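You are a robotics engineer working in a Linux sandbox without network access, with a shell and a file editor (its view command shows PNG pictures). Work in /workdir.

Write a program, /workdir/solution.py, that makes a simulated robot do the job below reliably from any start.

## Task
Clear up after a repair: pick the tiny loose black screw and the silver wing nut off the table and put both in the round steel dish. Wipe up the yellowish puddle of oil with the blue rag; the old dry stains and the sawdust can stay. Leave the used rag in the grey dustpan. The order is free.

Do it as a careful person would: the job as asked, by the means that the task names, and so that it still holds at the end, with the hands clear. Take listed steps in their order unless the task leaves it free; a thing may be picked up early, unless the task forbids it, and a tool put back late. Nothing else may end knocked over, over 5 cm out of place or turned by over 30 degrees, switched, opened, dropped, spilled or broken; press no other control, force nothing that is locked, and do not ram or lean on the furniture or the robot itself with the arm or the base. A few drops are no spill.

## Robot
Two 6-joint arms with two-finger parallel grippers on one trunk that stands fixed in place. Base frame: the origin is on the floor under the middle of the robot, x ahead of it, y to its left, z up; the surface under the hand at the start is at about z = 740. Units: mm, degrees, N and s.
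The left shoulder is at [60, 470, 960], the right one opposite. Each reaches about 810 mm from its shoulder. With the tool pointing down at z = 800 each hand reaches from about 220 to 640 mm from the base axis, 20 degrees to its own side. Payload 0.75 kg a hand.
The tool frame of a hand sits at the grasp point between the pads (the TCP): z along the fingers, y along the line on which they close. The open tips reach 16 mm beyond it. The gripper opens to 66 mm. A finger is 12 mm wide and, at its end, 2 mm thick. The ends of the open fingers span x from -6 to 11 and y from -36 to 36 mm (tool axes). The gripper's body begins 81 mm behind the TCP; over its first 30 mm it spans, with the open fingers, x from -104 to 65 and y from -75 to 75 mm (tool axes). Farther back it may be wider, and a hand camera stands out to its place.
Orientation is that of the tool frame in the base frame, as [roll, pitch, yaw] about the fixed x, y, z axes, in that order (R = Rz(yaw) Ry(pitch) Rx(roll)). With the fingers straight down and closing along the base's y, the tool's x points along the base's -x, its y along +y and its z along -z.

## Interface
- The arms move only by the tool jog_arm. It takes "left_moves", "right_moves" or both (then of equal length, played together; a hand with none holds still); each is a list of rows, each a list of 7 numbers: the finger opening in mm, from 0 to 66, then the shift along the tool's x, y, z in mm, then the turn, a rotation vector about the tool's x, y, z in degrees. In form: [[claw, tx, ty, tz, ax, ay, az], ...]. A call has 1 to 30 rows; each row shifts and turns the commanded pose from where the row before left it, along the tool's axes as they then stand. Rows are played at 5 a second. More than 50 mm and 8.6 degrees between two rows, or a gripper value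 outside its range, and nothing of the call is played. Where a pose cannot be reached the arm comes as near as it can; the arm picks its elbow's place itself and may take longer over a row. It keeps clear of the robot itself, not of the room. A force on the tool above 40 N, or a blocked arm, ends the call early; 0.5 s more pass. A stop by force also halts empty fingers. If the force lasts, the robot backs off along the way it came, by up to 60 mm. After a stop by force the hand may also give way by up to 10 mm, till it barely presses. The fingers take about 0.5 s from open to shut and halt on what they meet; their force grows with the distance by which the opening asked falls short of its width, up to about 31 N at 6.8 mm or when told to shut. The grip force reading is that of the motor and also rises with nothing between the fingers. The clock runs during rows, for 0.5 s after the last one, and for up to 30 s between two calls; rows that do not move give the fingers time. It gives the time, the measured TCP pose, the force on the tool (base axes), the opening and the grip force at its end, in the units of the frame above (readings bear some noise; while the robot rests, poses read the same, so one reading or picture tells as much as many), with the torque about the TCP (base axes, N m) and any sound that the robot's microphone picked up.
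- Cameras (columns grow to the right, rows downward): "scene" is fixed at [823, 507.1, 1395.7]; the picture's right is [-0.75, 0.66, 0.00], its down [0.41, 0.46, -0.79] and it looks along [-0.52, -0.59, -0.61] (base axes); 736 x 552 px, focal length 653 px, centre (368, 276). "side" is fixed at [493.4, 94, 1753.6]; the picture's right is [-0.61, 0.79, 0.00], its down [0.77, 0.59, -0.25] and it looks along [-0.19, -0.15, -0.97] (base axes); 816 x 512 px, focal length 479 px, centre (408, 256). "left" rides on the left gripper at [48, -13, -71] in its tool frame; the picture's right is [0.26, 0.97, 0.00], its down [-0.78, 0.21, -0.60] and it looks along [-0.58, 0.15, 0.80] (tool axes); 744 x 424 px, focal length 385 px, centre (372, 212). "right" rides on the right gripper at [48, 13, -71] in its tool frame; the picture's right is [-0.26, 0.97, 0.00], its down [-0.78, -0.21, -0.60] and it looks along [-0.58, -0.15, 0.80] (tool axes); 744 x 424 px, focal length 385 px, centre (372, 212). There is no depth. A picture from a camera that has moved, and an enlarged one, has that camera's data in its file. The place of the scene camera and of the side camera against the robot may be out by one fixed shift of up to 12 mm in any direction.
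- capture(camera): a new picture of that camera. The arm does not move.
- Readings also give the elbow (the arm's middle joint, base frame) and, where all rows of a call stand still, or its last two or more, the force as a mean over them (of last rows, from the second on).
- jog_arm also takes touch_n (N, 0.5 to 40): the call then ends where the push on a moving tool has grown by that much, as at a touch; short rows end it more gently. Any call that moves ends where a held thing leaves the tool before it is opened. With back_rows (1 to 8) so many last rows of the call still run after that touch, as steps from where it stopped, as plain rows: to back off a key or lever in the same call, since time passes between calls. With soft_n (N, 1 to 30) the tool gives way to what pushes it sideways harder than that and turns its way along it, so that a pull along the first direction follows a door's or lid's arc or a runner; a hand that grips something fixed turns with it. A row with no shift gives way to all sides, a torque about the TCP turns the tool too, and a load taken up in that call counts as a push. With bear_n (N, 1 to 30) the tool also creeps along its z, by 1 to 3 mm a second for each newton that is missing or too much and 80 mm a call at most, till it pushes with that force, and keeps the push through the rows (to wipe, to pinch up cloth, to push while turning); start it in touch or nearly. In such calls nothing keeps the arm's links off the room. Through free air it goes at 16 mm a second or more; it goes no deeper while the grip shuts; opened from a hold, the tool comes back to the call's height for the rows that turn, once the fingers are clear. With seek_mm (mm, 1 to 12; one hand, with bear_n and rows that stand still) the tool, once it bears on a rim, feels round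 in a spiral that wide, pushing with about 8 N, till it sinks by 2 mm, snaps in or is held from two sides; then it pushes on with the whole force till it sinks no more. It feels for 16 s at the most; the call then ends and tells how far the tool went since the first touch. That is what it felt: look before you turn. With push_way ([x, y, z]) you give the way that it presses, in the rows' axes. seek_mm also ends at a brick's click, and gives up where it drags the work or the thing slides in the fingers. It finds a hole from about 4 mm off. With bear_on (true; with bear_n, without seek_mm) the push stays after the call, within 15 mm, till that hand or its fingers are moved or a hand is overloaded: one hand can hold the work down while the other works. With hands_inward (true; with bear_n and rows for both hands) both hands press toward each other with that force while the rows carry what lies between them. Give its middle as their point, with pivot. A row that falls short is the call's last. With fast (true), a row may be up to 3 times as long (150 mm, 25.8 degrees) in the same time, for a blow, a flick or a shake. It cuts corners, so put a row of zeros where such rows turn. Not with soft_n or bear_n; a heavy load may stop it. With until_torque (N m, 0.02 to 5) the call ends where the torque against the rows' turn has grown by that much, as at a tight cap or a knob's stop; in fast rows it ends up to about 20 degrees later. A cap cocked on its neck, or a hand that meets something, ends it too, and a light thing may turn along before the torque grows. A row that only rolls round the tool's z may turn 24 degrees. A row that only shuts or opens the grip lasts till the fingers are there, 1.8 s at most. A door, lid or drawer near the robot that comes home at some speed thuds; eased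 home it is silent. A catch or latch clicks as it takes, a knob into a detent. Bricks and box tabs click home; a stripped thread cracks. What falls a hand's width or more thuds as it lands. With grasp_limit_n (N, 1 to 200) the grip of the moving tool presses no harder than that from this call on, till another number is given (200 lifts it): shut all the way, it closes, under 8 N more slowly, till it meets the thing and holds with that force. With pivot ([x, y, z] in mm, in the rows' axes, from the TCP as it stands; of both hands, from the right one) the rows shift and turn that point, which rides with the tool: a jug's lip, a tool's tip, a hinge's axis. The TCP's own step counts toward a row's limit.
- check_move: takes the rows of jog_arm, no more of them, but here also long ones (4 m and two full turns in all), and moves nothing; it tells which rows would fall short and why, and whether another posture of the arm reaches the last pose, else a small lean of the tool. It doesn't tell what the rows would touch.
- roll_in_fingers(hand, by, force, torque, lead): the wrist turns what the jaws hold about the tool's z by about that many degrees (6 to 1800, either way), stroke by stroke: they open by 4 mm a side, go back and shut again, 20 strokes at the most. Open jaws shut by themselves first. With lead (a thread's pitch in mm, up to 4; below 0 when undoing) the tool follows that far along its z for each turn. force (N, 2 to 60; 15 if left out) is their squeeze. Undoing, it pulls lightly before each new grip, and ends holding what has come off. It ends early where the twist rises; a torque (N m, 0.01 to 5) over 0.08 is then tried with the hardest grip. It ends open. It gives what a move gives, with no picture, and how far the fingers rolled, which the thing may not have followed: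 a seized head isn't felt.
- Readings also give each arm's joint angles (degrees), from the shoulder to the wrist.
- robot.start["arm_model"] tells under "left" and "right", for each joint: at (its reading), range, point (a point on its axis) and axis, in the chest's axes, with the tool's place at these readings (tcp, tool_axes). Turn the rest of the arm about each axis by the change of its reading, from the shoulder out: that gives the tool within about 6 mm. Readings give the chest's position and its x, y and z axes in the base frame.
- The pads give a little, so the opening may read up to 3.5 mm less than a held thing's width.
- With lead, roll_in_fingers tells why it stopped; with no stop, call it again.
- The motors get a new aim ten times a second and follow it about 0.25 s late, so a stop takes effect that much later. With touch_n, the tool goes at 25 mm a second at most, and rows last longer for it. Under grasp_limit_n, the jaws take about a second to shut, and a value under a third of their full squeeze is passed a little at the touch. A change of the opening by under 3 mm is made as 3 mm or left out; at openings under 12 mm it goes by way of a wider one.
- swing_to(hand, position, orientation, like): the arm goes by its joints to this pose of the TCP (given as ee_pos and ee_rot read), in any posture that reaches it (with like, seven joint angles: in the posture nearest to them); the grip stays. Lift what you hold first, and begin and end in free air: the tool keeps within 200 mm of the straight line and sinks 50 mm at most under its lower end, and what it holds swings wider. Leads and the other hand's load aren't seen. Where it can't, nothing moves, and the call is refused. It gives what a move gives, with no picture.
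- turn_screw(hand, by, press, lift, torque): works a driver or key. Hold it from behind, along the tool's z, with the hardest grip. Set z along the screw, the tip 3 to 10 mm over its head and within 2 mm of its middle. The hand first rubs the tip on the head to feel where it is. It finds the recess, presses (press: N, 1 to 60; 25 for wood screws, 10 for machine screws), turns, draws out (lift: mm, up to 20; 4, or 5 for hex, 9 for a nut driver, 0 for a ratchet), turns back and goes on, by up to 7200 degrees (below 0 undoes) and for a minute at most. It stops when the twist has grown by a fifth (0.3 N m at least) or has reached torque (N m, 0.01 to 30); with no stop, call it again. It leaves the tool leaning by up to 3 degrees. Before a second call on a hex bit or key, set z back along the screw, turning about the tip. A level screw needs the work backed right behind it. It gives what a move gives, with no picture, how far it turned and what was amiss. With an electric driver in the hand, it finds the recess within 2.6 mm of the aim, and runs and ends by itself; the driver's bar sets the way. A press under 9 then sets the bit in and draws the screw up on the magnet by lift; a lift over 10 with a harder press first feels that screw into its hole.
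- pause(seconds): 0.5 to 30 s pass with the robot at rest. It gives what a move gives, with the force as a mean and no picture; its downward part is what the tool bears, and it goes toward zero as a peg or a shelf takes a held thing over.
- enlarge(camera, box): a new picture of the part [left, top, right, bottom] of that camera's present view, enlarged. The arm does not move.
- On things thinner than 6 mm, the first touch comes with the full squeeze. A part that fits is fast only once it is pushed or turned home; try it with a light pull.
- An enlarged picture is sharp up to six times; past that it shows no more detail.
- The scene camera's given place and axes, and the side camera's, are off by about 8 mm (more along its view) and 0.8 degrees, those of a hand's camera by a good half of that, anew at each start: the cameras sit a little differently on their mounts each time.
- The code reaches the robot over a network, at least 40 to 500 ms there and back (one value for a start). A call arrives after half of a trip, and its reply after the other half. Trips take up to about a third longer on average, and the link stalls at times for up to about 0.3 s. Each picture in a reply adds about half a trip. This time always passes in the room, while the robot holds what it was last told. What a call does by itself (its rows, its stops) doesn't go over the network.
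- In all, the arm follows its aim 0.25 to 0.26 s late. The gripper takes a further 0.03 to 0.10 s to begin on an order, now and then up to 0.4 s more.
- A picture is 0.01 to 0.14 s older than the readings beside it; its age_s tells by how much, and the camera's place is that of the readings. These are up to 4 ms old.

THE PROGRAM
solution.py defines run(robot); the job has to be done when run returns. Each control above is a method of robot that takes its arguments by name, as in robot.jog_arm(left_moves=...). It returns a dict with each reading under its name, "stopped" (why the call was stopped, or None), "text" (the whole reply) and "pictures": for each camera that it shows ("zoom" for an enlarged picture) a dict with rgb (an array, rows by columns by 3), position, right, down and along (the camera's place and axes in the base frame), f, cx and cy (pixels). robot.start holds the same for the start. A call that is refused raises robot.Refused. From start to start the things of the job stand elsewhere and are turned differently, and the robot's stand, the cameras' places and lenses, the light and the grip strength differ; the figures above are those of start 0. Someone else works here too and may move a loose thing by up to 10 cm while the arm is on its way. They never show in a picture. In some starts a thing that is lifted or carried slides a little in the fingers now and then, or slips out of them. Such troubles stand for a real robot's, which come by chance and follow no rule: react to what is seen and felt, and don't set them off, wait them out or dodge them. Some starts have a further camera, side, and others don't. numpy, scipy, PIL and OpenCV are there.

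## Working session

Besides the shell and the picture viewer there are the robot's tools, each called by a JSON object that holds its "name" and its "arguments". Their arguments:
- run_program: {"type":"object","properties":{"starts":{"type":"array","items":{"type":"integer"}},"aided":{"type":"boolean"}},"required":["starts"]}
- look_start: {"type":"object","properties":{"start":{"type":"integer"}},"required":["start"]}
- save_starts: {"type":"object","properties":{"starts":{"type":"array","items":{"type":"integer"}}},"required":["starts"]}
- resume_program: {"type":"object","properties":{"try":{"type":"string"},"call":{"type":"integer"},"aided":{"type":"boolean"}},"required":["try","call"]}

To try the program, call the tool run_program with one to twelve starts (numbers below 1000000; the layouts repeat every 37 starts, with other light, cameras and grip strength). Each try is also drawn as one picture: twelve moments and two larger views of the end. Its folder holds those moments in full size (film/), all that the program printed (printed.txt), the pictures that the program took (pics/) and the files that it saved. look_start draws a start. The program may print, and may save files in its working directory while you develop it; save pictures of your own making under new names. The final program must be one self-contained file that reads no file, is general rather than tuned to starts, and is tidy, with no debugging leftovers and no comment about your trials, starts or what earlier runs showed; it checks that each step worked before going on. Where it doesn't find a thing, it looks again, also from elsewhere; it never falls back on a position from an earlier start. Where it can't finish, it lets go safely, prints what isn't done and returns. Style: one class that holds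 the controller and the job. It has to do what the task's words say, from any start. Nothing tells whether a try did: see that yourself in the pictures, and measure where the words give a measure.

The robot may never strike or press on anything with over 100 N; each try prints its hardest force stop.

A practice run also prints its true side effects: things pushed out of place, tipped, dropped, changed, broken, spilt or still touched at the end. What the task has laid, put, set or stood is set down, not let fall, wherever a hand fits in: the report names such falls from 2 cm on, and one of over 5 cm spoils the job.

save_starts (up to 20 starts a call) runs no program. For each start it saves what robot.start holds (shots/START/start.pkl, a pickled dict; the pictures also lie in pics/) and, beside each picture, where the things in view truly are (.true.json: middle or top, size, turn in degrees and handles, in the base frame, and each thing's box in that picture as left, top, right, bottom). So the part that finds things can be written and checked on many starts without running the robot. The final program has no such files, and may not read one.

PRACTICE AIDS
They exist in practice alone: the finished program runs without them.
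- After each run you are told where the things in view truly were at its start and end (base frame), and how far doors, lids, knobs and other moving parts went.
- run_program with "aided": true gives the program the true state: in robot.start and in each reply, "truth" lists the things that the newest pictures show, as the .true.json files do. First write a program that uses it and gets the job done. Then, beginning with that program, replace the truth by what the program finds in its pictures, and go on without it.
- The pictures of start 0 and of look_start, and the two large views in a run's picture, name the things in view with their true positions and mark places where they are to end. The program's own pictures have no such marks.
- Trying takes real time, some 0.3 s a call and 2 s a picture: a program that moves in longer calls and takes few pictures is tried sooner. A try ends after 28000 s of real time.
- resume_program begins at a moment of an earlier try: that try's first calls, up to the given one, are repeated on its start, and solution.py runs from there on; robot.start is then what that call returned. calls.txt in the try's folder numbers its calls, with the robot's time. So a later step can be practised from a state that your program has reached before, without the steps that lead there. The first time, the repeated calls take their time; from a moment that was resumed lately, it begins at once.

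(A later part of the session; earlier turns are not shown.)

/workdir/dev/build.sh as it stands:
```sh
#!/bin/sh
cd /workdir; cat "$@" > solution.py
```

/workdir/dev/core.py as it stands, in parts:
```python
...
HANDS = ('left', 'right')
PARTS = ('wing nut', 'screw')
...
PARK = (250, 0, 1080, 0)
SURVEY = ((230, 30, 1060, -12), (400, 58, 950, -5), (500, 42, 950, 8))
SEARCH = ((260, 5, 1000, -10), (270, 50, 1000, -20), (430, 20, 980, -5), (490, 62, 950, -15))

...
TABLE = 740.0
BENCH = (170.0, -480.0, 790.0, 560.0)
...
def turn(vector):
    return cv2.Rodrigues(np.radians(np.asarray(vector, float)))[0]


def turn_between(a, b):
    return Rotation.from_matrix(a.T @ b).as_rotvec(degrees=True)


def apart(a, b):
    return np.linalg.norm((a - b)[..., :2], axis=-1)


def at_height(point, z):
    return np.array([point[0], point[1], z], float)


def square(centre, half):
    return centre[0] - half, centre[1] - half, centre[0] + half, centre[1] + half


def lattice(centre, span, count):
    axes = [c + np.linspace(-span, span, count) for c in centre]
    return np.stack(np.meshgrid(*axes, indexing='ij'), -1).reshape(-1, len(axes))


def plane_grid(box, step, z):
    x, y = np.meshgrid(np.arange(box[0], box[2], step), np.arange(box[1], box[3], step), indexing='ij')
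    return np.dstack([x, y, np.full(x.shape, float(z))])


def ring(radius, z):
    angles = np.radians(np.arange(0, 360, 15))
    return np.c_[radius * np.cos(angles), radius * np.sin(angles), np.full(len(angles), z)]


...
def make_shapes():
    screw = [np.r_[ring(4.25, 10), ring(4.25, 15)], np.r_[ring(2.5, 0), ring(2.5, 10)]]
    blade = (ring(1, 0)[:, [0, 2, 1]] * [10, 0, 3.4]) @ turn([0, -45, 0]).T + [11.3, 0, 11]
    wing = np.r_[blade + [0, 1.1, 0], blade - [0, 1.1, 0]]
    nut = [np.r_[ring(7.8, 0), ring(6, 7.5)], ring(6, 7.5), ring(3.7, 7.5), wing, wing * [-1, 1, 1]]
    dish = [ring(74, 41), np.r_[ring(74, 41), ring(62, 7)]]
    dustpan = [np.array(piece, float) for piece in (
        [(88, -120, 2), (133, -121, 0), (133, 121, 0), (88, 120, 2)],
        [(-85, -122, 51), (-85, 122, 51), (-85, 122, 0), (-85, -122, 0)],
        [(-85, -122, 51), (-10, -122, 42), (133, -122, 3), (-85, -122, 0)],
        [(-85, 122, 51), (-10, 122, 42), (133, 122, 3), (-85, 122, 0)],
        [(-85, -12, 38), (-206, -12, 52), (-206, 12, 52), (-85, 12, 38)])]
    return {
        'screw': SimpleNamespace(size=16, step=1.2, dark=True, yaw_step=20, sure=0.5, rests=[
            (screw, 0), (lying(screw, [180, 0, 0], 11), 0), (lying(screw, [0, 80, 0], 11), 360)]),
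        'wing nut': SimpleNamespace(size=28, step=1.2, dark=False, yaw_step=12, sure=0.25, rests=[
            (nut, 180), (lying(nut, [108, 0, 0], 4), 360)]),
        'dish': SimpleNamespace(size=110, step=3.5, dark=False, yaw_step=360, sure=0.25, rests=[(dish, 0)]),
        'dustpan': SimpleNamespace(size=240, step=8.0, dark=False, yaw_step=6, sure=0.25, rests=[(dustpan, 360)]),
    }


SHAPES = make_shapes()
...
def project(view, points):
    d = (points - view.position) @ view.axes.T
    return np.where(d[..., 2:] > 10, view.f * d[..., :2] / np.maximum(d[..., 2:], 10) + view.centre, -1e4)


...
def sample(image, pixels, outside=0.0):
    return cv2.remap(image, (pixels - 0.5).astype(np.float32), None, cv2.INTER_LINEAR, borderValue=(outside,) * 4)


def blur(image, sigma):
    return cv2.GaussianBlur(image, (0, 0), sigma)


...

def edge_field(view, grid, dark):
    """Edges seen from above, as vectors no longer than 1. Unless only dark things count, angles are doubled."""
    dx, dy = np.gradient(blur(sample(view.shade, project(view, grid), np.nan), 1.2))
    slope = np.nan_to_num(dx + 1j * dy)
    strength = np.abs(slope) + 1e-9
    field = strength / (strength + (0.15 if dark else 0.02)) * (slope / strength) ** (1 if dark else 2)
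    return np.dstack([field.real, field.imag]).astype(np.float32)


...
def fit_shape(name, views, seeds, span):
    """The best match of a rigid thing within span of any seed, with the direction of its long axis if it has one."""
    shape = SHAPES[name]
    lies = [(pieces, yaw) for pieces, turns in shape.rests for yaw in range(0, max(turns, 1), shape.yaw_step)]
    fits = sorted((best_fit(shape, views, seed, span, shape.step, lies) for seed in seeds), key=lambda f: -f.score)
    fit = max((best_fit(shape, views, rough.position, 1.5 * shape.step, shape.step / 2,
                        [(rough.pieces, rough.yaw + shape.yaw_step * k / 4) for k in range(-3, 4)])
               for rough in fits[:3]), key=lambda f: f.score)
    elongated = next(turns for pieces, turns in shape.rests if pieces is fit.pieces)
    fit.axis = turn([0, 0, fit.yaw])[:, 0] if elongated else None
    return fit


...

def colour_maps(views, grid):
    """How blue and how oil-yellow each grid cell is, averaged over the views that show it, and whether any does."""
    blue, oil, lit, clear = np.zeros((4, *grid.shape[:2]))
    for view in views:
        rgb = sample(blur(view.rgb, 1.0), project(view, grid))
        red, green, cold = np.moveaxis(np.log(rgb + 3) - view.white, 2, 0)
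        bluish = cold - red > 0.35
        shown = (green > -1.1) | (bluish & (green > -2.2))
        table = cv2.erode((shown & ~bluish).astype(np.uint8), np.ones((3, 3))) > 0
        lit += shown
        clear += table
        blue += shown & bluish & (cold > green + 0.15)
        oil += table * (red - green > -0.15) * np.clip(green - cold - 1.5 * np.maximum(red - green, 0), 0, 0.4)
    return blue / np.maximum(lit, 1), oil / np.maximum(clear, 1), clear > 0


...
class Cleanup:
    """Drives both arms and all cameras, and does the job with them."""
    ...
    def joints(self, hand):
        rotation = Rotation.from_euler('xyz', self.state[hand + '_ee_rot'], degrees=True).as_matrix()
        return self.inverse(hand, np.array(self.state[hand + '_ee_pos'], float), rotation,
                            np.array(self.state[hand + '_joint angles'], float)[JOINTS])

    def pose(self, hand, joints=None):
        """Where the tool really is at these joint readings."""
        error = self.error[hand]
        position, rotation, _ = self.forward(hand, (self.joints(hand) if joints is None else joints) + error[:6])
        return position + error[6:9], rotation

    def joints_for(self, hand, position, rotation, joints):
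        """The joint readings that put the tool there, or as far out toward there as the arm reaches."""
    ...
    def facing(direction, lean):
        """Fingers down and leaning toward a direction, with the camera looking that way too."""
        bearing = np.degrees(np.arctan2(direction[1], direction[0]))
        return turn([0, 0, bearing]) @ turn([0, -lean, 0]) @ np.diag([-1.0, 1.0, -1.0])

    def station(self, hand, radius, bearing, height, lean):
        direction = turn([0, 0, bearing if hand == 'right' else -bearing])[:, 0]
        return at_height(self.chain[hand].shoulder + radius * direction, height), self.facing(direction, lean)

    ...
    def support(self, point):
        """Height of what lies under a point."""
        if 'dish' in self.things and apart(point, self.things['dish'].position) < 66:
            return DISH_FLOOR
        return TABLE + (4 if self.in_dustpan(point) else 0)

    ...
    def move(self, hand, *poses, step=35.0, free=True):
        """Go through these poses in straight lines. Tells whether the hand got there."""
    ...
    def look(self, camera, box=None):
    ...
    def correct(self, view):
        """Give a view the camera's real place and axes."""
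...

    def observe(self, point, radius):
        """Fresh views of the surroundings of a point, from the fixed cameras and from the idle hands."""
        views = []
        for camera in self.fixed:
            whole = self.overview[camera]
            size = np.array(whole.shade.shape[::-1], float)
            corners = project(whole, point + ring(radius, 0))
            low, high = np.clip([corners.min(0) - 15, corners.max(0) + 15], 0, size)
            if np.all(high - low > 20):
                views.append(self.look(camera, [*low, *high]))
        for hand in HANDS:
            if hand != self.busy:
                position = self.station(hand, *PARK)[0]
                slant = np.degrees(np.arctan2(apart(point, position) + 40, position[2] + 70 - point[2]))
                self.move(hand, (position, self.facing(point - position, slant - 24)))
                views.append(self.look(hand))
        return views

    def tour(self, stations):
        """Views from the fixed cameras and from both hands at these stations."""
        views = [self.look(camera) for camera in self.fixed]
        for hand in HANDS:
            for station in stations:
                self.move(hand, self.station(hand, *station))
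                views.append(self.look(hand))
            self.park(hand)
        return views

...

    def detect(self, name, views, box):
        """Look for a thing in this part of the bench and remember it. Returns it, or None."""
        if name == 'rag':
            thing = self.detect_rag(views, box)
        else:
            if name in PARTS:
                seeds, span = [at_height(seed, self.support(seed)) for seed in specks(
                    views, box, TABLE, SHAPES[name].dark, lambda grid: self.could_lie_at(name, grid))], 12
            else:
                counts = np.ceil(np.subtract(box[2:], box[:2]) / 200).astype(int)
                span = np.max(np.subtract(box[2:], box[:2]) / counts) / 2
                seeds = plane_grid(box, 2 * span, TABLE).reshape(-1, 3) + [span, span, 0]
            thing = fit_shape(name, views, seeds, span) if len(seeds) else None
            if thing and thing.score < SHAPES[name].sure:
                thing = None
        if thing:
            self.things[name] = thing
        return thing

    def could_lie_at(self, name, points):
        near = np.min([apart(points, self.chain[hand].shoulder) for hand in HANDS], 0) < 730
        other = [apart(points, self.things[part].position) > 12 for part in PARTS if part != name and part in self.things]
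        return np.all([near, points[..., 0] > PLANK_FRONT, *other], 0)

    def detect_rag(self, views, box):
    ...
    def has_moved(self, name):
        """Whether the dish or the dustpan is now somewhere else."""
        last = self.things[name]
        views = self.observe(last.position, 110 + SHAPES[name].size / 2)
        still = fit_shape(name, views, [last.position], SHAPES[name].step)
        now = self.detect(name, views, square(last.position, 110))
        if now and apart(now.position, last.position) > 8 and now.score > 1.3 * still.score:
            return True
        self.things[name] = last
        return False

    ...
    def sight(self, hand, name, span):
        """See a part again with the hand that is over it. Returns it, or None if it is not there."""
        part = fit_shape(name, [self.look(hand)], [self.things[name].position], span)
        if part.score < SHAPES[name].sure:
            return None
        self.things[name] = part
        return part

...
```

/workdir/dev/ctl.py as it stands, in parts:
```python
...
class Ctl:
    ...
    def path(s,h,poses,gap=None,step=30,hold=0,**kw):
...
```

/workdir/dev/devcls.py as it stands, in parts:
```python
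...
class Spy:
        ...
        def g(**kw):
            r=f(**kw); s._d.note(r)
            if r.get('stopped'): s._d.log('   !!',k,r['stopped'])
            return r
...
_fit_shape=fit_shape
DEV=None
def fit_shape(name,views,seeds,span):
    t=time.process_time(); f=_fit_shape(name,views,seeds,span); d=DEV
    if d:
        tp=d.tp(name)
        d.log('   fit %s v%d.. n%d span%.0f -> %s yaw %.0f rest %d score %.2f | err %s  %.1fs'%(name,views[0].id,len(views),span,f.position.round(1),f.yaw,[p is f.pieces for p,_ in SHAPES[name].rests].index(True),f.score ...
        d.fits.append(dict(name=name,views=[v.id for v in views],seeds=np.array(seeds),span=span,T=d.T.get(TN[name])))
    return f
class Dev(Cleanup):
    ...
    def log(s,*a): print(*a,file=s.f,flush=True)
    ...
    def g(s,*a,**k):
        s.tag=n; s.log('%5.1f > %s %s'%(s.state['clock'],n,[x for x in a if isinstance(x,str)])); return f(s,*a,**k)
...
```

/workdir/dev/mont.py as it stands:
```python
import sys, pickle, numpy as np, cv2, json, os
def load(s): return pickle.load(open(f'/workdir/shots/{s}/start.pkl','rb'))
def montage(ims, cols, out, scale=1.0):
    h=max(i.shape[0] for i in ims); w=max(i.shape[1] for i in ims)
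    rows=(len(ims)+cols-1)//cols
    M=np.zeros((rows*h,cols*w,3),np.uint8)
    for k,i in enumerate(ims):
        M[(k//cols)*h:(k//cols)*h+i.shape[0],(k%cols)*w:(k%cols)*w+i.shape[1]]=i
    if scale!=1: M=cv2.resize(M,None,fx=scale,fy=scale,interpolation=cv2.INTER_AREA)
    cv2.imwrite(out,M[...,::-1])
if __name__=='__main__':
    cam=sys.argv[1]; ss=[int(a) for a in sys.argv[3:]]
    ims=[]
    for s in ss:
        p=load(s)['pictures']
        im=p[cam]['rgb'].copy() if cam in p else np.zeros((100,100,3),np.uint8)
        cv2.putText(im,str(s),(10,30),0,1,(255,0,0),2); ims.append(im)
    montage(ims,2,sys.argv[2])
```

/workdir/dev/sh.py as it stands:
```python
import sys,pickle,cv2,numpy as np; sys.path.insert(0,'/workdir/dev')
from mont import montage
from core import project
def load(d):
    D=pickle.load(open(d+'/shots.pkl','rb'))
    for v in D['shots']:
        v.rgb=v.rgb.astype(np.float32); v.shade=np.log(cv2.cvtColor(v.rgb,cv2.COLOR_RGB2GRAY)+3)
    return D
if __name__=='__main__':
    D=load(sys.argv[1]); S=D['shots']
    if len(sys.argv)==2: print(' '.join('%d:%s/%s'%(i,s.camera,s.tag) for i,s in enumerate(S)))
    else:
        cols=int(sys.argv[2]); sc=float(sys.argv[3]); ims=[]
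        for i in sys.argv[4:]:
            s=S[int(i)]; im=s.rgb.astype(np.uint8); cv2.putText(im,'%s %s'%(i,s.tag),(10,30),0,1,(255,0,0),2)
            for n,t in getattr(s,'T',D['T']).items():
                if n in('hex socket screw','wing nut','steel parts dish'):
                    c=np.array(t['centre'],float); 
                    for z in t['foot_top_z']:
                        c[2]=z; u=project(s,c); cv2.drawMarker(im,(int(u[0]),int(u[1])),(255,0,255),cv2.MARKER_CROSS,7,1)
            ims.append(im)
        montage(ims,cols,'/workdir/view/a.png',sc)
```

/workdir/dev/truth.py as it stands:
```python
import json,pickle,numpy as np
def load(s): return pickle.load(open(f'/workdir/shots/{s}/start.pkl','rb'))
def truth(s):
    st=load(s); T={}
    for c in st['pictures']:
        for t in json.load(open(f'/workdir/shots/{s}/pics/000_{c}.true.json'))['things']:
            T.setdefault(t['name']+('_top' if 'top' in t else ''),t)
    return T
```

```bash
cd /workdir; python - <<'E'
s=open('dev/core.py').read()
a=s.index('def edge_field('); b=s.index('def colour_maps(')
new='''def edge_field(view, grid):
    """Edges seen from above as vectors no longer than 1: strong ones with their sense, all with doubled angle."""
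    dx, dy = np.gradient(blur(sample(view.shade, project(view, grid), np.nan), 1.2))
    slope = np.nan_to_num(dx + 1j * dy)
    strength = np.abs(slope) + 1e-9
    sensed, doubled = slope / (strength + 0.12), slope ** 2 / strength / (strength + 0.025)
    return np.dstack([sensed.real, sensed.imag, doubled.real, doubled.imag]).astype(np.float32)


def outline(pieces, dark, eye, count=72):
    """Points on the pieces' outlines as cast from the eye on z = 0, their magnification, and the edges due there.

    The first dark pieces are black, so their edges have a sense and do not show where they overlap.
    """
    starts, ends = [], []
    for piece in pieces:
        scale = eye[2] / (eye[2] - piece[:, 2:])
        cast = np.c_[eye[:2] + (piece[:, :2] - eye[:2]) * scale, scale]
        hull = cv2.convexHull(cast[:, :2].astype(np.float32), returnPoints=False).ravel()
        starts.append(cast[hull])
        ends.append(cast[np.append(hull[1:], hull[0])])
    firsts = np.cumsum([0] + [len(corners) for corners in starts])
    starts = np.vstack(starts)
    sides = np.vstack(ends) - starts
    lengths = np.hypot(sides[:, 0], sides[:, 1]) + 1e-9
    normals = np.c_[sides[:, 1], -sides[:, 0]] / lengths[:, None]
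    black = np.arange(len(sides)) < firsts[dark]
    shares = lengths * np.where(black, 2.5, 1)
    run = np.cumsum(shares)
    along = (np.arange(count) + 0.5) * run[-1] / count
    i = np.searchsorted(run, along)
    points = starts[i] + sides[i] * (1 - (run[i] - along) / shares[i])[:, None]
    outside = np.maximum.reduceat(points[:, :2] @ normals.T - (starts[:, :2] * normals).sum(1), firsts[:-1], axis=1)
    shown = ~(black[i] & (outside[:, :dark] < -0.2).any(1))
    x, y = normals[i].T
    edges = np.c_[x, y, x * x - y * y, 2 * x * y] * np.where(black[i, None], [1, 1, 0, 0], [0, 0, 1, 1])
    return points[shown, :2], points[shown, 2:], edges[shown]


def best_fit(shape, views, centre, span, step, lies):
    """The place around centre, and the lie (pieces, yaw), at which the shape's outline meets most edges."""
    cell = step * 0.75
    grid = plane_grid(square(centre, span * 1.2 + shape.size), cell, centre[2])
    shifts = lattice((0, 0), span, 2 * int(round(span / step)) + 1).astype(np.float32)
    scores = np.zeros((len(views), len(lies), len(shifts)), np.float32)
    for view, table in zip(views, scores):
        field = edge_field(view, grid)
        for row, (pieces, yaw) in zip(table, lies if field.any() else ()):
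            spin = turn([0, 0, yaw])
            points, scale, edges = outline([piece @ spin.T for piece in pieces], shape.dark, view.position - centre)
            cells = (((points + centre[:2] - grid[0, 0, :2]) / cell + 0.5).astype(np.float32)[:, ::-1]
                     + shifts[:, None, ::-1] * (scale / cell).astype(np.float32))
            row[:] = sample(field, cells).reshape(len(shifts), -1) @ edges.ravel().astype(np.float32) / len(points)
    total = (np.maximum(scores, 0) ** 2).sum(0)
    i, j = np.unravel_index(total.argmax(), total.shape)
    return SimpleNamespace(position=centre + np.append(shifts[j], 0), pieces=lies[i][0], yaw=lies[i][1],
                           merit=total[i, j], each=scores[:, i, j], score=np.sort(scores[:, i, j])[-2:].mean())


def fit_shape(name, views, seeds, span):
    """The best few matches of a rigid thing within span of the seeds, each with its long axis if it has one."""
    shape = SHAPES[name]
    lies = [(pieces, yaw) for pieces, turns in shape.rests for yaw in range(0, max(turns, 1), shape.yaw_step)]
    fits = [best_fit(shape, views, seed, span, shape.step, lies) for seed in seeds]
    for fineness, keep in ((2, 4), (4, 3))[:shape.refinements]:
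        fits = [best_fit(shape, views, fit.position, 3 * shape.step / fineness, shape.step / fineness,
                         [(fit.pieces, fit.yaw + shape.yaw_step * k / (2 * fineness)) for k in range(-3, 4)])
                for fit in sorted(fits, key=lambda fit: -fit.merit)[:keep]]
    for fit in fits:
        elongated = next(turns for pieces, turns in shape.rests if pieces is fit.pieces)
        fit.axis = turn([0, 0, fit.yaw])[:, 0] if elongated else None
    return sorted(fits, key=lambda fit: -fit.merit)


def specks(views, grid, black):
    """How much each grid cell looks like a small thing: a dark spot, or a knot of edges running in all directions."""
    total = np.zeros(grid.shape[:2])
    for view in views:
        field = edge_field(view, grid)
        if black:
            smooth = blur(field, 2)
            total += np.clip(np.gradient(smooth[..., 0], axis=0) + np.gradient(smooth[..., 1], axis=1), 0, 1) ** 2
        else:
            field = field[..., 2:]
            total += (blur(np.linalg.norm(field, axis=2), 4) - np.linalg.norm(blur(field, 4), axis=2)) ** 2
    return total * (total == ndimage.maximum_filter(total, 13))


'''
s=s[:a]+new+s[b:]
s=s.replace("nut = [np.r_[ring(7.8, 0), ring(6, 7.5)], ring(6, 7.5), ring(3.7, 7.5), wing","nut = [np.r_[ring(7.8, 0), ring(6, 7.5)], ring(6, 7.5), ring(3.7, 7.5), wing")
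s=s.replace("step=1.2, dark=True, yaw_step=20, sure=0.5","step=1.2, dark=2, yaw_step=20, refinements=1, sure=0.5")
s=s.replace("step=1.2, dark=False, yaw_step=12, sure=0.25","step=1.2, dark=0, yaw_step=12, refinements=1, sure=0.25")
s=s.replace("step=3.5, dark=False, yaw_step=360, sure=0.25","step=3.5, dark=0, yaw_step=360, refinements=1, sure=0.25")
s=s.replace("step=8.0, dark=False, yaw_step=6, sure=0.25","step=8.0, dark=1, yaw_step=6, refinements=2, sure=0.25")
a=s.index('    def detect(self'); b=s.index('    def could_lie_at')
s=s[:a]+'''    def candidates(self, name, views, box):
        """The likeliest places of a rigid thing in this part of the bench."""
        if name in PARTS:
            grid = plane_grid(box, 1.5, TABLE + 6)
            merit = specks(views, grid, name == 'screw') * self.could_lie_at(name, grid)
            seeds = grid[merit > 0][np.argsort(-merit[merit > 0])[:10]]
            return fit_shape(name, views, [at_height(seed, self.support(seed)) for seed in seeds], 12)
        counts = np.ceil(np.subtract(box[2:], box[:2]) / 220)
        span = np.max(np.subtract(box[2:], box[:2]) / counts) / 2
        return fit_shape(name, views, plane_grid(box, 2 * span, TABLE).reshape(-1, 3) + [span, span, 0], span)

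    def detect(self, name, views, box):
        """Look for a thing in this part of the bench and remember it. Returns it, or None."""
        if name == 'rag':
            thing = self.detect_rag(views, box)
        else:
            fits = self.candidates(name, views, box)
            if name in PARTS:
                fits = (fit_shape(name, self.observe(fit.position, 30), [fit.position], 7)[0] for fit in fits[:3])
            thing = next((fit for fit in fits if fit.score > SHAPES[name].sure), None)
        if thing:
            self.things[name] = thing
        return thing

'''+s[b:]
a=s.index('    def observe(self'); b=s.index('    def tour(self')
s=s[:a]+'''    def zoom(self, camera, point, radius):
        """A list with an enlarged view of the surroundings of a point, or an empty one if they are out of sight."""
        whole = self.overview[camera]
        if camera in HANDS:
            whole = self.correct(SimpleNamespace(**{**vars(whole), 'joints': self.joints(camera)}))
        corners = project(whole, point + np.r_[ring(radius, 0), ring(radius / 2, radius / 2)])
        low, high = np.clip([corners.min(0) - 10, corners.max(0) + 10], 0, whole.shade.shape[::-1])
        return [self.look(camera, [*low, *high])] if np.all(high - low > 20) else []

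    def observe(self, point, radius):
        """Fresh views of the surroundings of a point, from the fixed cameras and from the idle hands."""
        idle = [hand for hand in HANDS if hand != self.busy]
        for hand in idle:
            position = self.station(hand, *PARK)[0]
            slant = np.degrees(np.arctan2(apart(point, position) + 40, position[2] + 70 - point[2]))
            rotation = self.facing(point - position, slant - 24)
            if np.linalg.norm(turn_between(self.pose(hand)[1], rotation)) > 4:
                self.move(hand, (position, rotation))
        return [view for camera in (*self.fixed, *idle) for view in self.zoom(camera, point, radius)]

'''+s[b:]
s=s.replace("still = fit_shape(name, views, [last.position], SHAPES[name].step)","still = fit_shape(name, views, [last.position], SHAPES[name].step)[0]")
s=s.replace("now.score > 1.3 * still.score","now.merit > 1.6 * still.merit")
s=s.replace("part = fit_shape(name, [self.look(hand)], [self.things[name].position], span)","place = self.things[name].position\n        part = fit_shape(name, self.zoom(hand, place, span + SHAPES[name].size), [place], span)[0]")
open('dev/core.py','w').write(s)
s=open('dev/devcls.py').read()
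s=s.replace("f=_fit_shape(name,views,seeds,span); d=DEV","fs=_fit_shape(name,views,seeds,span); d=DEV\n    if not fs or not views: return fs\n    f=fs[0]").replace("score %.2f | err","score %.2f %s next %s | err").replace("f.score,None if","f.score,f.each.round(2),[round(float(g.score),2) for g in fs[1:] if apart(g.position,f.position)>10],None if").replace("    return f\nclass Dev","    return fs\nclass Dev")
open('dev/devcls.py','w').write(s)
E
cat > dev/ev1.py <<'E'
import sys,time,glob; sys.path.insert(0,'/workdir/dev')
import core; from core import *
from sh import load
import truth
np.set_printoptions(precision=1,suppress=True,linewidth=200)
TN={'screw':'hex socket screw','wing nut':'wing nut','dish':'steel parts dish','dustpan':'dustpan_top','rag':'shop rag'}
def mk(D):
    c=Cleanup(SimpleNamespace(start=truth.load(0))); c.error=D['error']; return c
def ev(run,drop=()):
    D=load(run); views=[v for v in D['shots'][:8] if v.camera not in drop]; c=mk(D); T=views[-1].T; out=run[5:].ljust(12)
    for name in('dish','dustpan',*PARTS):
        t=time.time(); fs=c.candidates(name,views,BENCH); tt=T.get(TN[name]); c.things[name]=fs[0]
        tp=np.array(tt.get('top',tt.get('centre')),float) if tt else fs[0].position
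        G=[f for f in fs if apart(f.position,tp)<15]; B=[f for f in fs if apart(f.position,tp)>=15]
        m=lambda L,k:max([getattr(f,k) for f in L],default=0)
        out+=' | %s %.2f/%.2f s %.2f/%.2f'%(name[:4],m(G,'merit'),m(B,'merit'),m(G,'score'),m(B,'score'))
        if B and name in PARTS and m(B,'merit')>.5*m(G,'merit'): out+=' %s'%B[0].position[:2].round(0)
    return out
def both(r): return ev(r)+'\n'+ev(r,('side',))
if __name__=='__main__':
    from multiprocessing import Pool
    cv2.setNumThreads(1)
    for o in Pool(2).imap(both,sys.argv[1:]): print(o,flush=True)
E
export OMP_NUM_THREADS=1 OPENBLAS_NUM_THREADS=1; time python dev/ev1.py runs/011*
```

```text
011_start1   | dish 1.40/0.30 s 0.59/0.29 | dust 0.61/0.29 s 0.49/0.32 | wing 0.78/0.27 s 0.44/0.32 | scre 1.26/0.41 s 0.60/0.31
011_start1   | dish 1.02/0.16 s 0.51/0.26 | dust 0.35/0.18 s 0.40/0.29 | wing 0.67/0.25 s 0.46/0.30 | scre 0.88/0.38 s 0.54/0.29
011_start11  | dish 2.22/0.16 s 0.67/0.22 | dust 0.52/0.12 s 0.46/0.22 | wing 0.96/0.28 s 0.47/0.29 | scre 0.88/0.40 s 0.55/0.36
011_start11  | dish 1.76/0.16 s 0.62/0.22 | dust 0.30/0.11 s 0.38/0.24 | wing 0.88/0.28 s 0.47/0.32 | scre 0.59/0.40 s 0.54/0.36 [ 651. -105.]
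011_start14  | dish 1.35/0.21 s 0.55/0.30 | dust 0.66/0.40 s 0.50/0.43 | wing 0.91/0.23 s 0.51/0.30 | scre 1.32/0.38 s 0.65/0.40
011_start14  | dish 1.05/0.13 s 0.51/0.22 | dust 0.38/0.21 s 0.43/0.29 | wing 0.73/0.27 s 0.48/0.36 | scre 0.89/0.33 s 0.58/0.39
011_start17  | dish 0.86/0.21 s 0.51/0.27 | dust 0.57/0.22 s 0.45/0.31 | wing 0.83/0.29 s 0.49/0.30 | scre 1.38/0.44 s 0.63/0.38
011_start17  | dish 0.48/0.19 s 0.38/0.25 | dust 0.35/0.11 s 0.41/0.23 | wing 0.80/0.26 s 0.47/0.30 | scre 1.16/0.39 s 0.63/0.28
011_start20  | dish 1.92/0.22 s 0.61/0.27 | dust 0.65/0.42 s 0.49/0.37 | wing 0.91/0.39 s 0.49/0.37 | scre 0.93/0.48 s 0.58/0.37 [654. -90.]
011_start20  | dish 1.58/0.14 s 0.60/0.23 | dust 0.36/0.28 s 0.41/0.34 | wing 0.82/0.43 s 0.51/0.38 [661. -89.] | scre 0.70/0.44 s 0.58/0.32 [654. -90.]
011_start22  | dish 1.41/0.22 s 0.66/0.28 | dust 0.51/0.26 s 0.43/0.32 | wing 0.94/0.21 s 0.48/0.25 | scre 0.70/0.44 s 0.54/0.35 [535. 280.]
011_start22  | dish 0.97/0.16 s 0.55/0.24 | dust 0.37/0.21 s 0.43/0.32 | wing 0.76/0.14 s 0.46/0.24 | scre 0.00/0.26 s 0.00/0.30 [178. 159.]
011_start4   | dish 1.01/0.23 s 0.50/0.27 | dust 0.52/0.08 s 0.44/0.20 | wing 0.96/0.24 s 0.48/0.30 | scre 1.49/0.42 s 0.62/0.45
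011_start4   | dish 0.67/0.17 s 0.42/0.24 | dust 0.28/0.08 s 0.36/0.20 | wing 0.87/0.24 s 0.48/0.30 | scre 1.19/0.40 s 0.62/0.31
011_start9   | dish 1.05/0.13 s 0.54/0.23 | dust 0.57/0.30 s 0.48/0.35 | wing 0.93/0.22 s 0.45/0.30 | scre 1.38/0.28 s 0.60/0.36
011_start9   | dish 0.76/0.13 s 0.46/0.23 | dust 0.27/0.06 s 0.36/0.16 | wing 0.83/0.21 s 0.45/0.30 | scre 1.01/0.27 s 0.59/0.31
real	1m35.048s
user	3m6.433s
sys	0m1.498s
```

```bash
cd /workdir; cat > dev/cov.py <<'E'
import sys; sys.path.insert(0,'/workdir/dev')
from ev1 import *
from mont import montage
D=load('runs/011_start22'); c=mk(D); views=D['shots'][:8]
print(c.candidates('screw',views,BENCH)[0].position)
grid=plane_grid(BENCH,2.,TABLE); ims=[]
for v in views: ims.append(sample(v.rgb,project(v,grid)).astype(np.uint8)[::-1,::-1])
def cover(stations):
    tot=np.zeros(grid.shape[:2])
    for h in HANDS:
        own=[v for v in views if v.camera==h]; free=(np.max([v.shade for v in own],0)>np.log(65)).astype(np.float32); free=cv2.erode(free,np.ones((15,15)))
        for st in stations:
            p,R=c.station(h,*st); q=c.joints_for(h,p,R,own[0].joints); w=c.correct(SimpleNamespace(**{**vars(own[0]),'joints':q}))
            tot+=sample(free,project(w,grid))*(np.linalg.norm(grid-w.position,axis=2)<620)
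    return cv2.applyColorMap((np.clip(tot,0,4)*63).astype(np.uint8),cv2.COLORMAP_VIRIDIS)[::-1,::-1,::-1].copy()
for S in(SURVEY,SEARCH,((230, 20, 1080, -8),(250, 45, 1100, -15), (400, 58, 970, -5), (500, 42, 960, 8)),((300, 0, 1050, -20), (300, 60, 1000, -20), (430, 20, 1000, -5), (490, 62, 960, -15))): ims.append(cover(S))
montage(ims,3,'view/a.png')
E
python dev/cov.py
```

```text
[ 238.4 -210.6  740. ]
```

View /workdir/view/a.png

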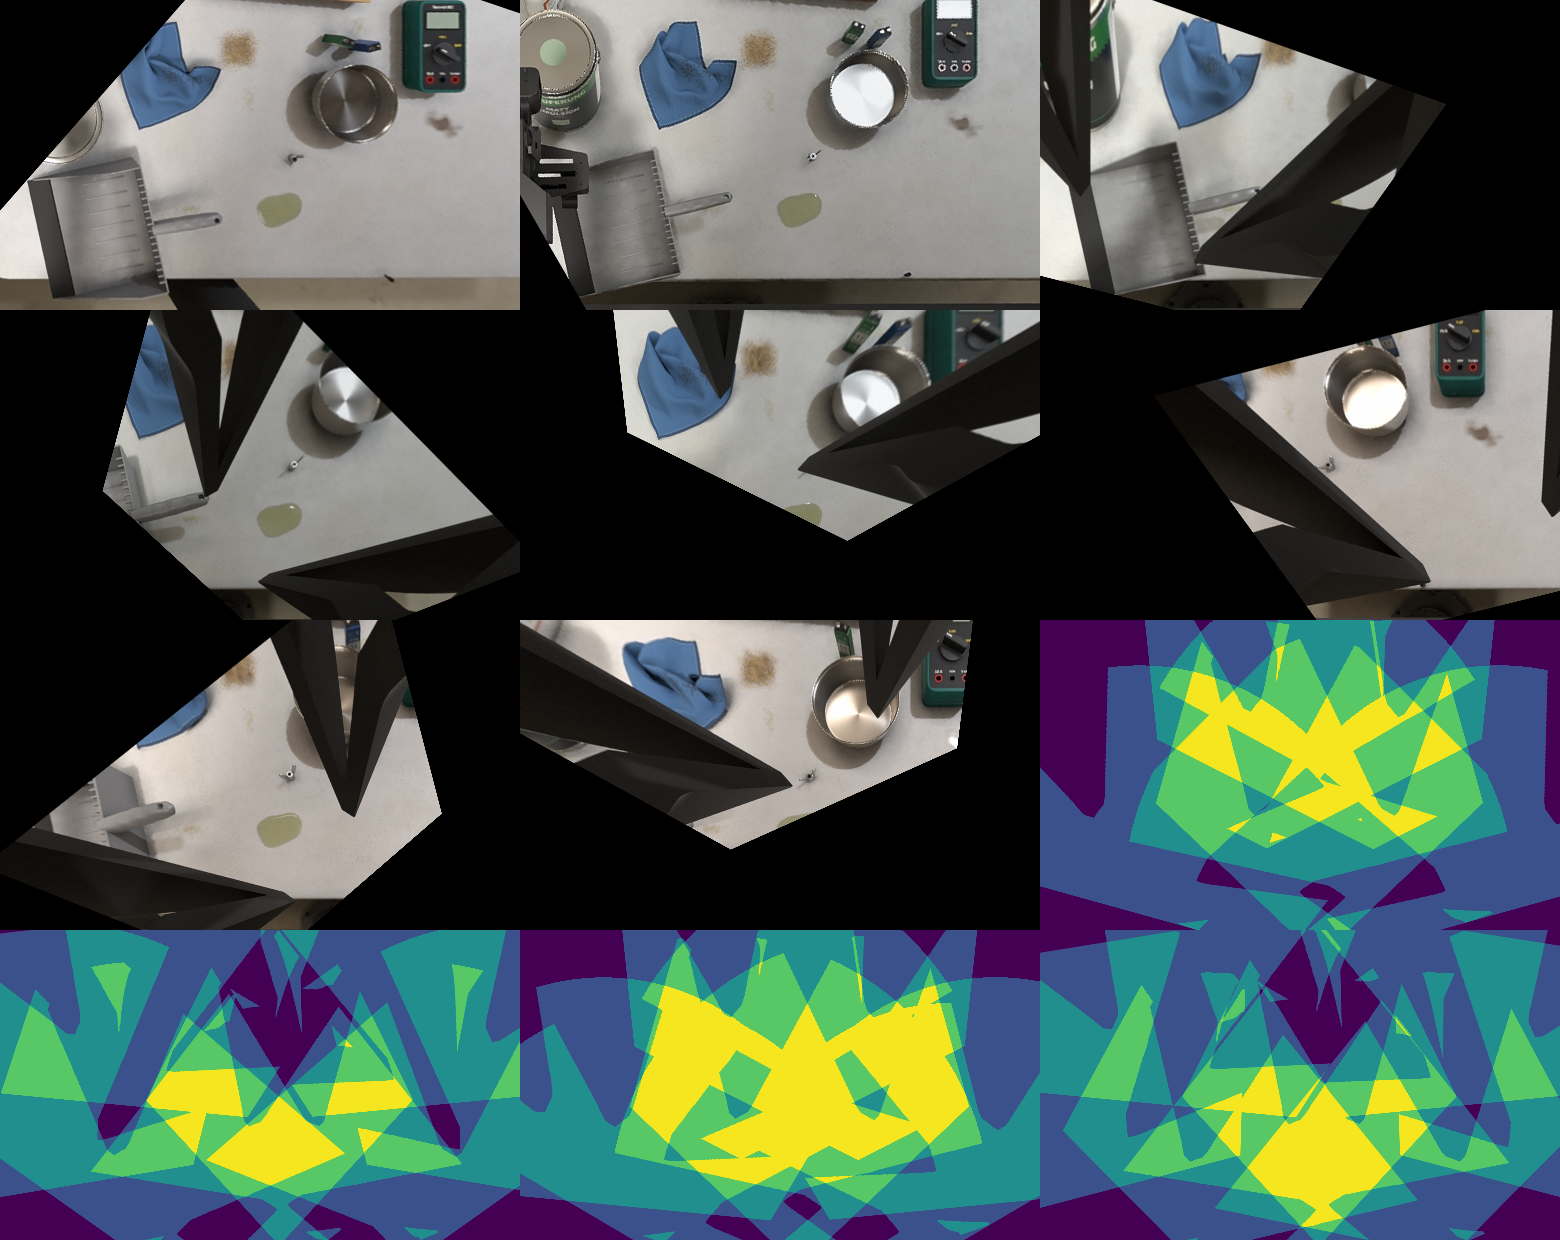

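```bash
cd /workdir; python - <<'E'
s=open('dev/core.py').read()
s=s.replace("SURVEY = ((230, 30, 1060, -12), (400, 58, 950, -5), (500, 42, 950, 8))","SURVEY = ((230, 20, 1080, -8), (250, 45, 1100, -15), (400, 58, 970, -5), (500, 42, 960, 8))")
s=s.replace("SEARCH = ((260, 5, 1000, -10), (270, 50, 1000, -20), (430, 20, 980, -5), (490, 62, 950, -15))","SEARCH = ((300, 0, 1050, -20), (300, 60, 1000, -20), (490, 62, 960, -15), (430, 25, 1000, 10))")
s=s.replace("refinements=1, sure=0.5","refinements=1, sure=0.45").replace("yaw_step=12, refinements=1, sure=0.25","yaw_step=12, refinements=1, sure=0.35").replace("yaw_step=360, refinements=1, sure=0.25","yaw_step=360, refinements=1, sure=0.33").replace("refinements=2, sure=0.25","refinements=2, sure=0.3")
open('dev/core.py','w').write(s)
E
dev/build.sh dev/core.py dev/devcls.py; python -c "import solution"
```

```text
(no output)
```

{"name": "run_program", "arguments": {"starts": [2,0], "aided": true}}

```text
start 2: the program ran to its end; ended at 434 s after 314 calls; force stops 0; side effects: none; picture: runs/012_start2/film.png
truly, at the start (base frame, mm): hex socket screw middle [282.0, -156.0, 748.0], turned -123.0 degrees; steel parts dish middle [507.0, 18.0, 761.0], turned 18.0 degrees; wing nut middle [371.0, -86.0, 750.0], turned 90.0 degrees; shop rag middle [597.0, 237.0, 751.0], its own corners [[625.0, 264.0, 741.0], [697.0, 204.0, 741.0], [606.0, 129.0, 765.0], [479.0, 280.0, 741.0]], 54% lying open; dustpan top [330.0, 340.0, 745.0], turned 90.0 degrees; lid middle [550.0, 470.0, 899.0], turned -90.0 degrees; paint tin middle [550.0, 470.0, 818.0], turned -90.0 degrees; dustpan middle [330.0, 302.0, 772.0], turned 90.0 degrees; degreaser bottle middle [730.0, 500.0, 875.0], turned 160.0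 degrees; wire brush middle [822.0, 331.0, 754.0], turned -94.0 degrees
truly, at the end (base frame, mm): hex socket screw middle [490.0, -1.0, 762.0], turned -136.0 degrees; steel parts dish middle [507.0, 18.0, 761.0], turned 18.0 degrees; wing nut middle [489.0, -2.0, 764.0], turned 47.0 degrees; shop rag middle [355.0, 348.0, 756.0], its own corners [[335.0, 411.0, 745.0], [404.0, 400.0, 746.0], [292.0, 313.0, 744.0], [278.0, 345.0, 745.0]], 25% lying open; dustpan top [330.0, 340.0, 745.0], turned 90.0 degrees; lid middle [550.0, 470.0, 899.0], turned -90.0 degrees; dustpan middle [330.0, 302.0, 772.0], turned 90.0 degrees; paint tin middle [550.0, 470.0, 818.0], turned -90.0 degrees
truly, parts that move: multimeter dial turns from -60 (shut) to 60 (open) degrees: -60 at the start, -60 to -60 on the way, -60 at the end; degreaser bottle trigger turns from 0 (shut) to 20 (open) degrees: -0 at the start, -0 to -0 on the way, -0 at the end
Not done: the wing nut is not in the dish; the screw is not in the dish.

start 0: the program ran to its end; ended at 468 s after 352 calls; force stops 0; side effects: none; picture: runs/012_start0/film.png
truly, at the start (base frame, mm): hex socket screw middle [289.0, -319.0, 748.0], turned -25.0 degrees; steel parts dish middle [620.0, -126.0, 761.0], turned -108.0 degrees; wing nut middle [578.0, -262.0, 750.0], turned -148.0 degrees; shop rag middle [647.0, 87.0, 751.0], its own corners [[675.0, 114.0, 741.0], [747.0, 54.0, 741.0], [656.0, -22.0, 765.0], [529.0, 130.0, 741.0]], 54% lying open; dustpan top [339.0, 170.0, 745.0], turned 97.0 degrees; dustpan middle [344.0, 132.0, 772.0], turned 97.0 degrees; lid middle [600.0, 320.0, 899.0], turned -90.0 degrees; paint tin middle [600.0, 320.0, 818.0], turned -90.0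 degrees; nine-volt battery middle [700.0, -300.0, 764.0], turned -76.0 degrees; multimeter dial middle [686.0, -440.0, 779.0], turned to -60.0 degrees (shut -60.0, open 60.0); nine-volt battery middle [710.0, -250.0, 764.0], turned -111.0 degrees; multimeter middle [700.0, -440.0, 757.0], turned -90.0 degrees
truly, at the end (base frame, mm): hex socket screw middle [570.0, -152.0, 761.0], turned -44.0 degrees; steel parts dish middle [620.0, -126.0, 761.0], turned -108.0 degrees; wing nut middle [586.0, -136.0, 759.0], turned -169.0 degrees; shop rag middle [354.0, 170.0, 760.0], its own corners [[406.0, 183.0, 750.0], [340.0, 175.0, 744.0], [316.0, 113.0, 748.0], [304.0, 188.0, 745.0]], 19% lying open; dustpan top [339.0, 170.0, 745.0], turned 97.0 degrees; lid middle [600.0, 320.0, 899.0], turned -90.0 degrees; paint tin middle [600.0, 320.0, 818.0], turned -90.0 degrees
truly, parts that move: multimeter dial turns from -60 (shut) to 60 (open) degrees: -60 at the start, -60 to -60 on the way, -60 at the end; degreaser bottle trigger turns from 0 (shut) to 20 (open) degrees: -0 at the start, -0 to -0 on the way, -0 at the end
Not done: the wing nut is not in the dish; the screw is not in the dish.
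```

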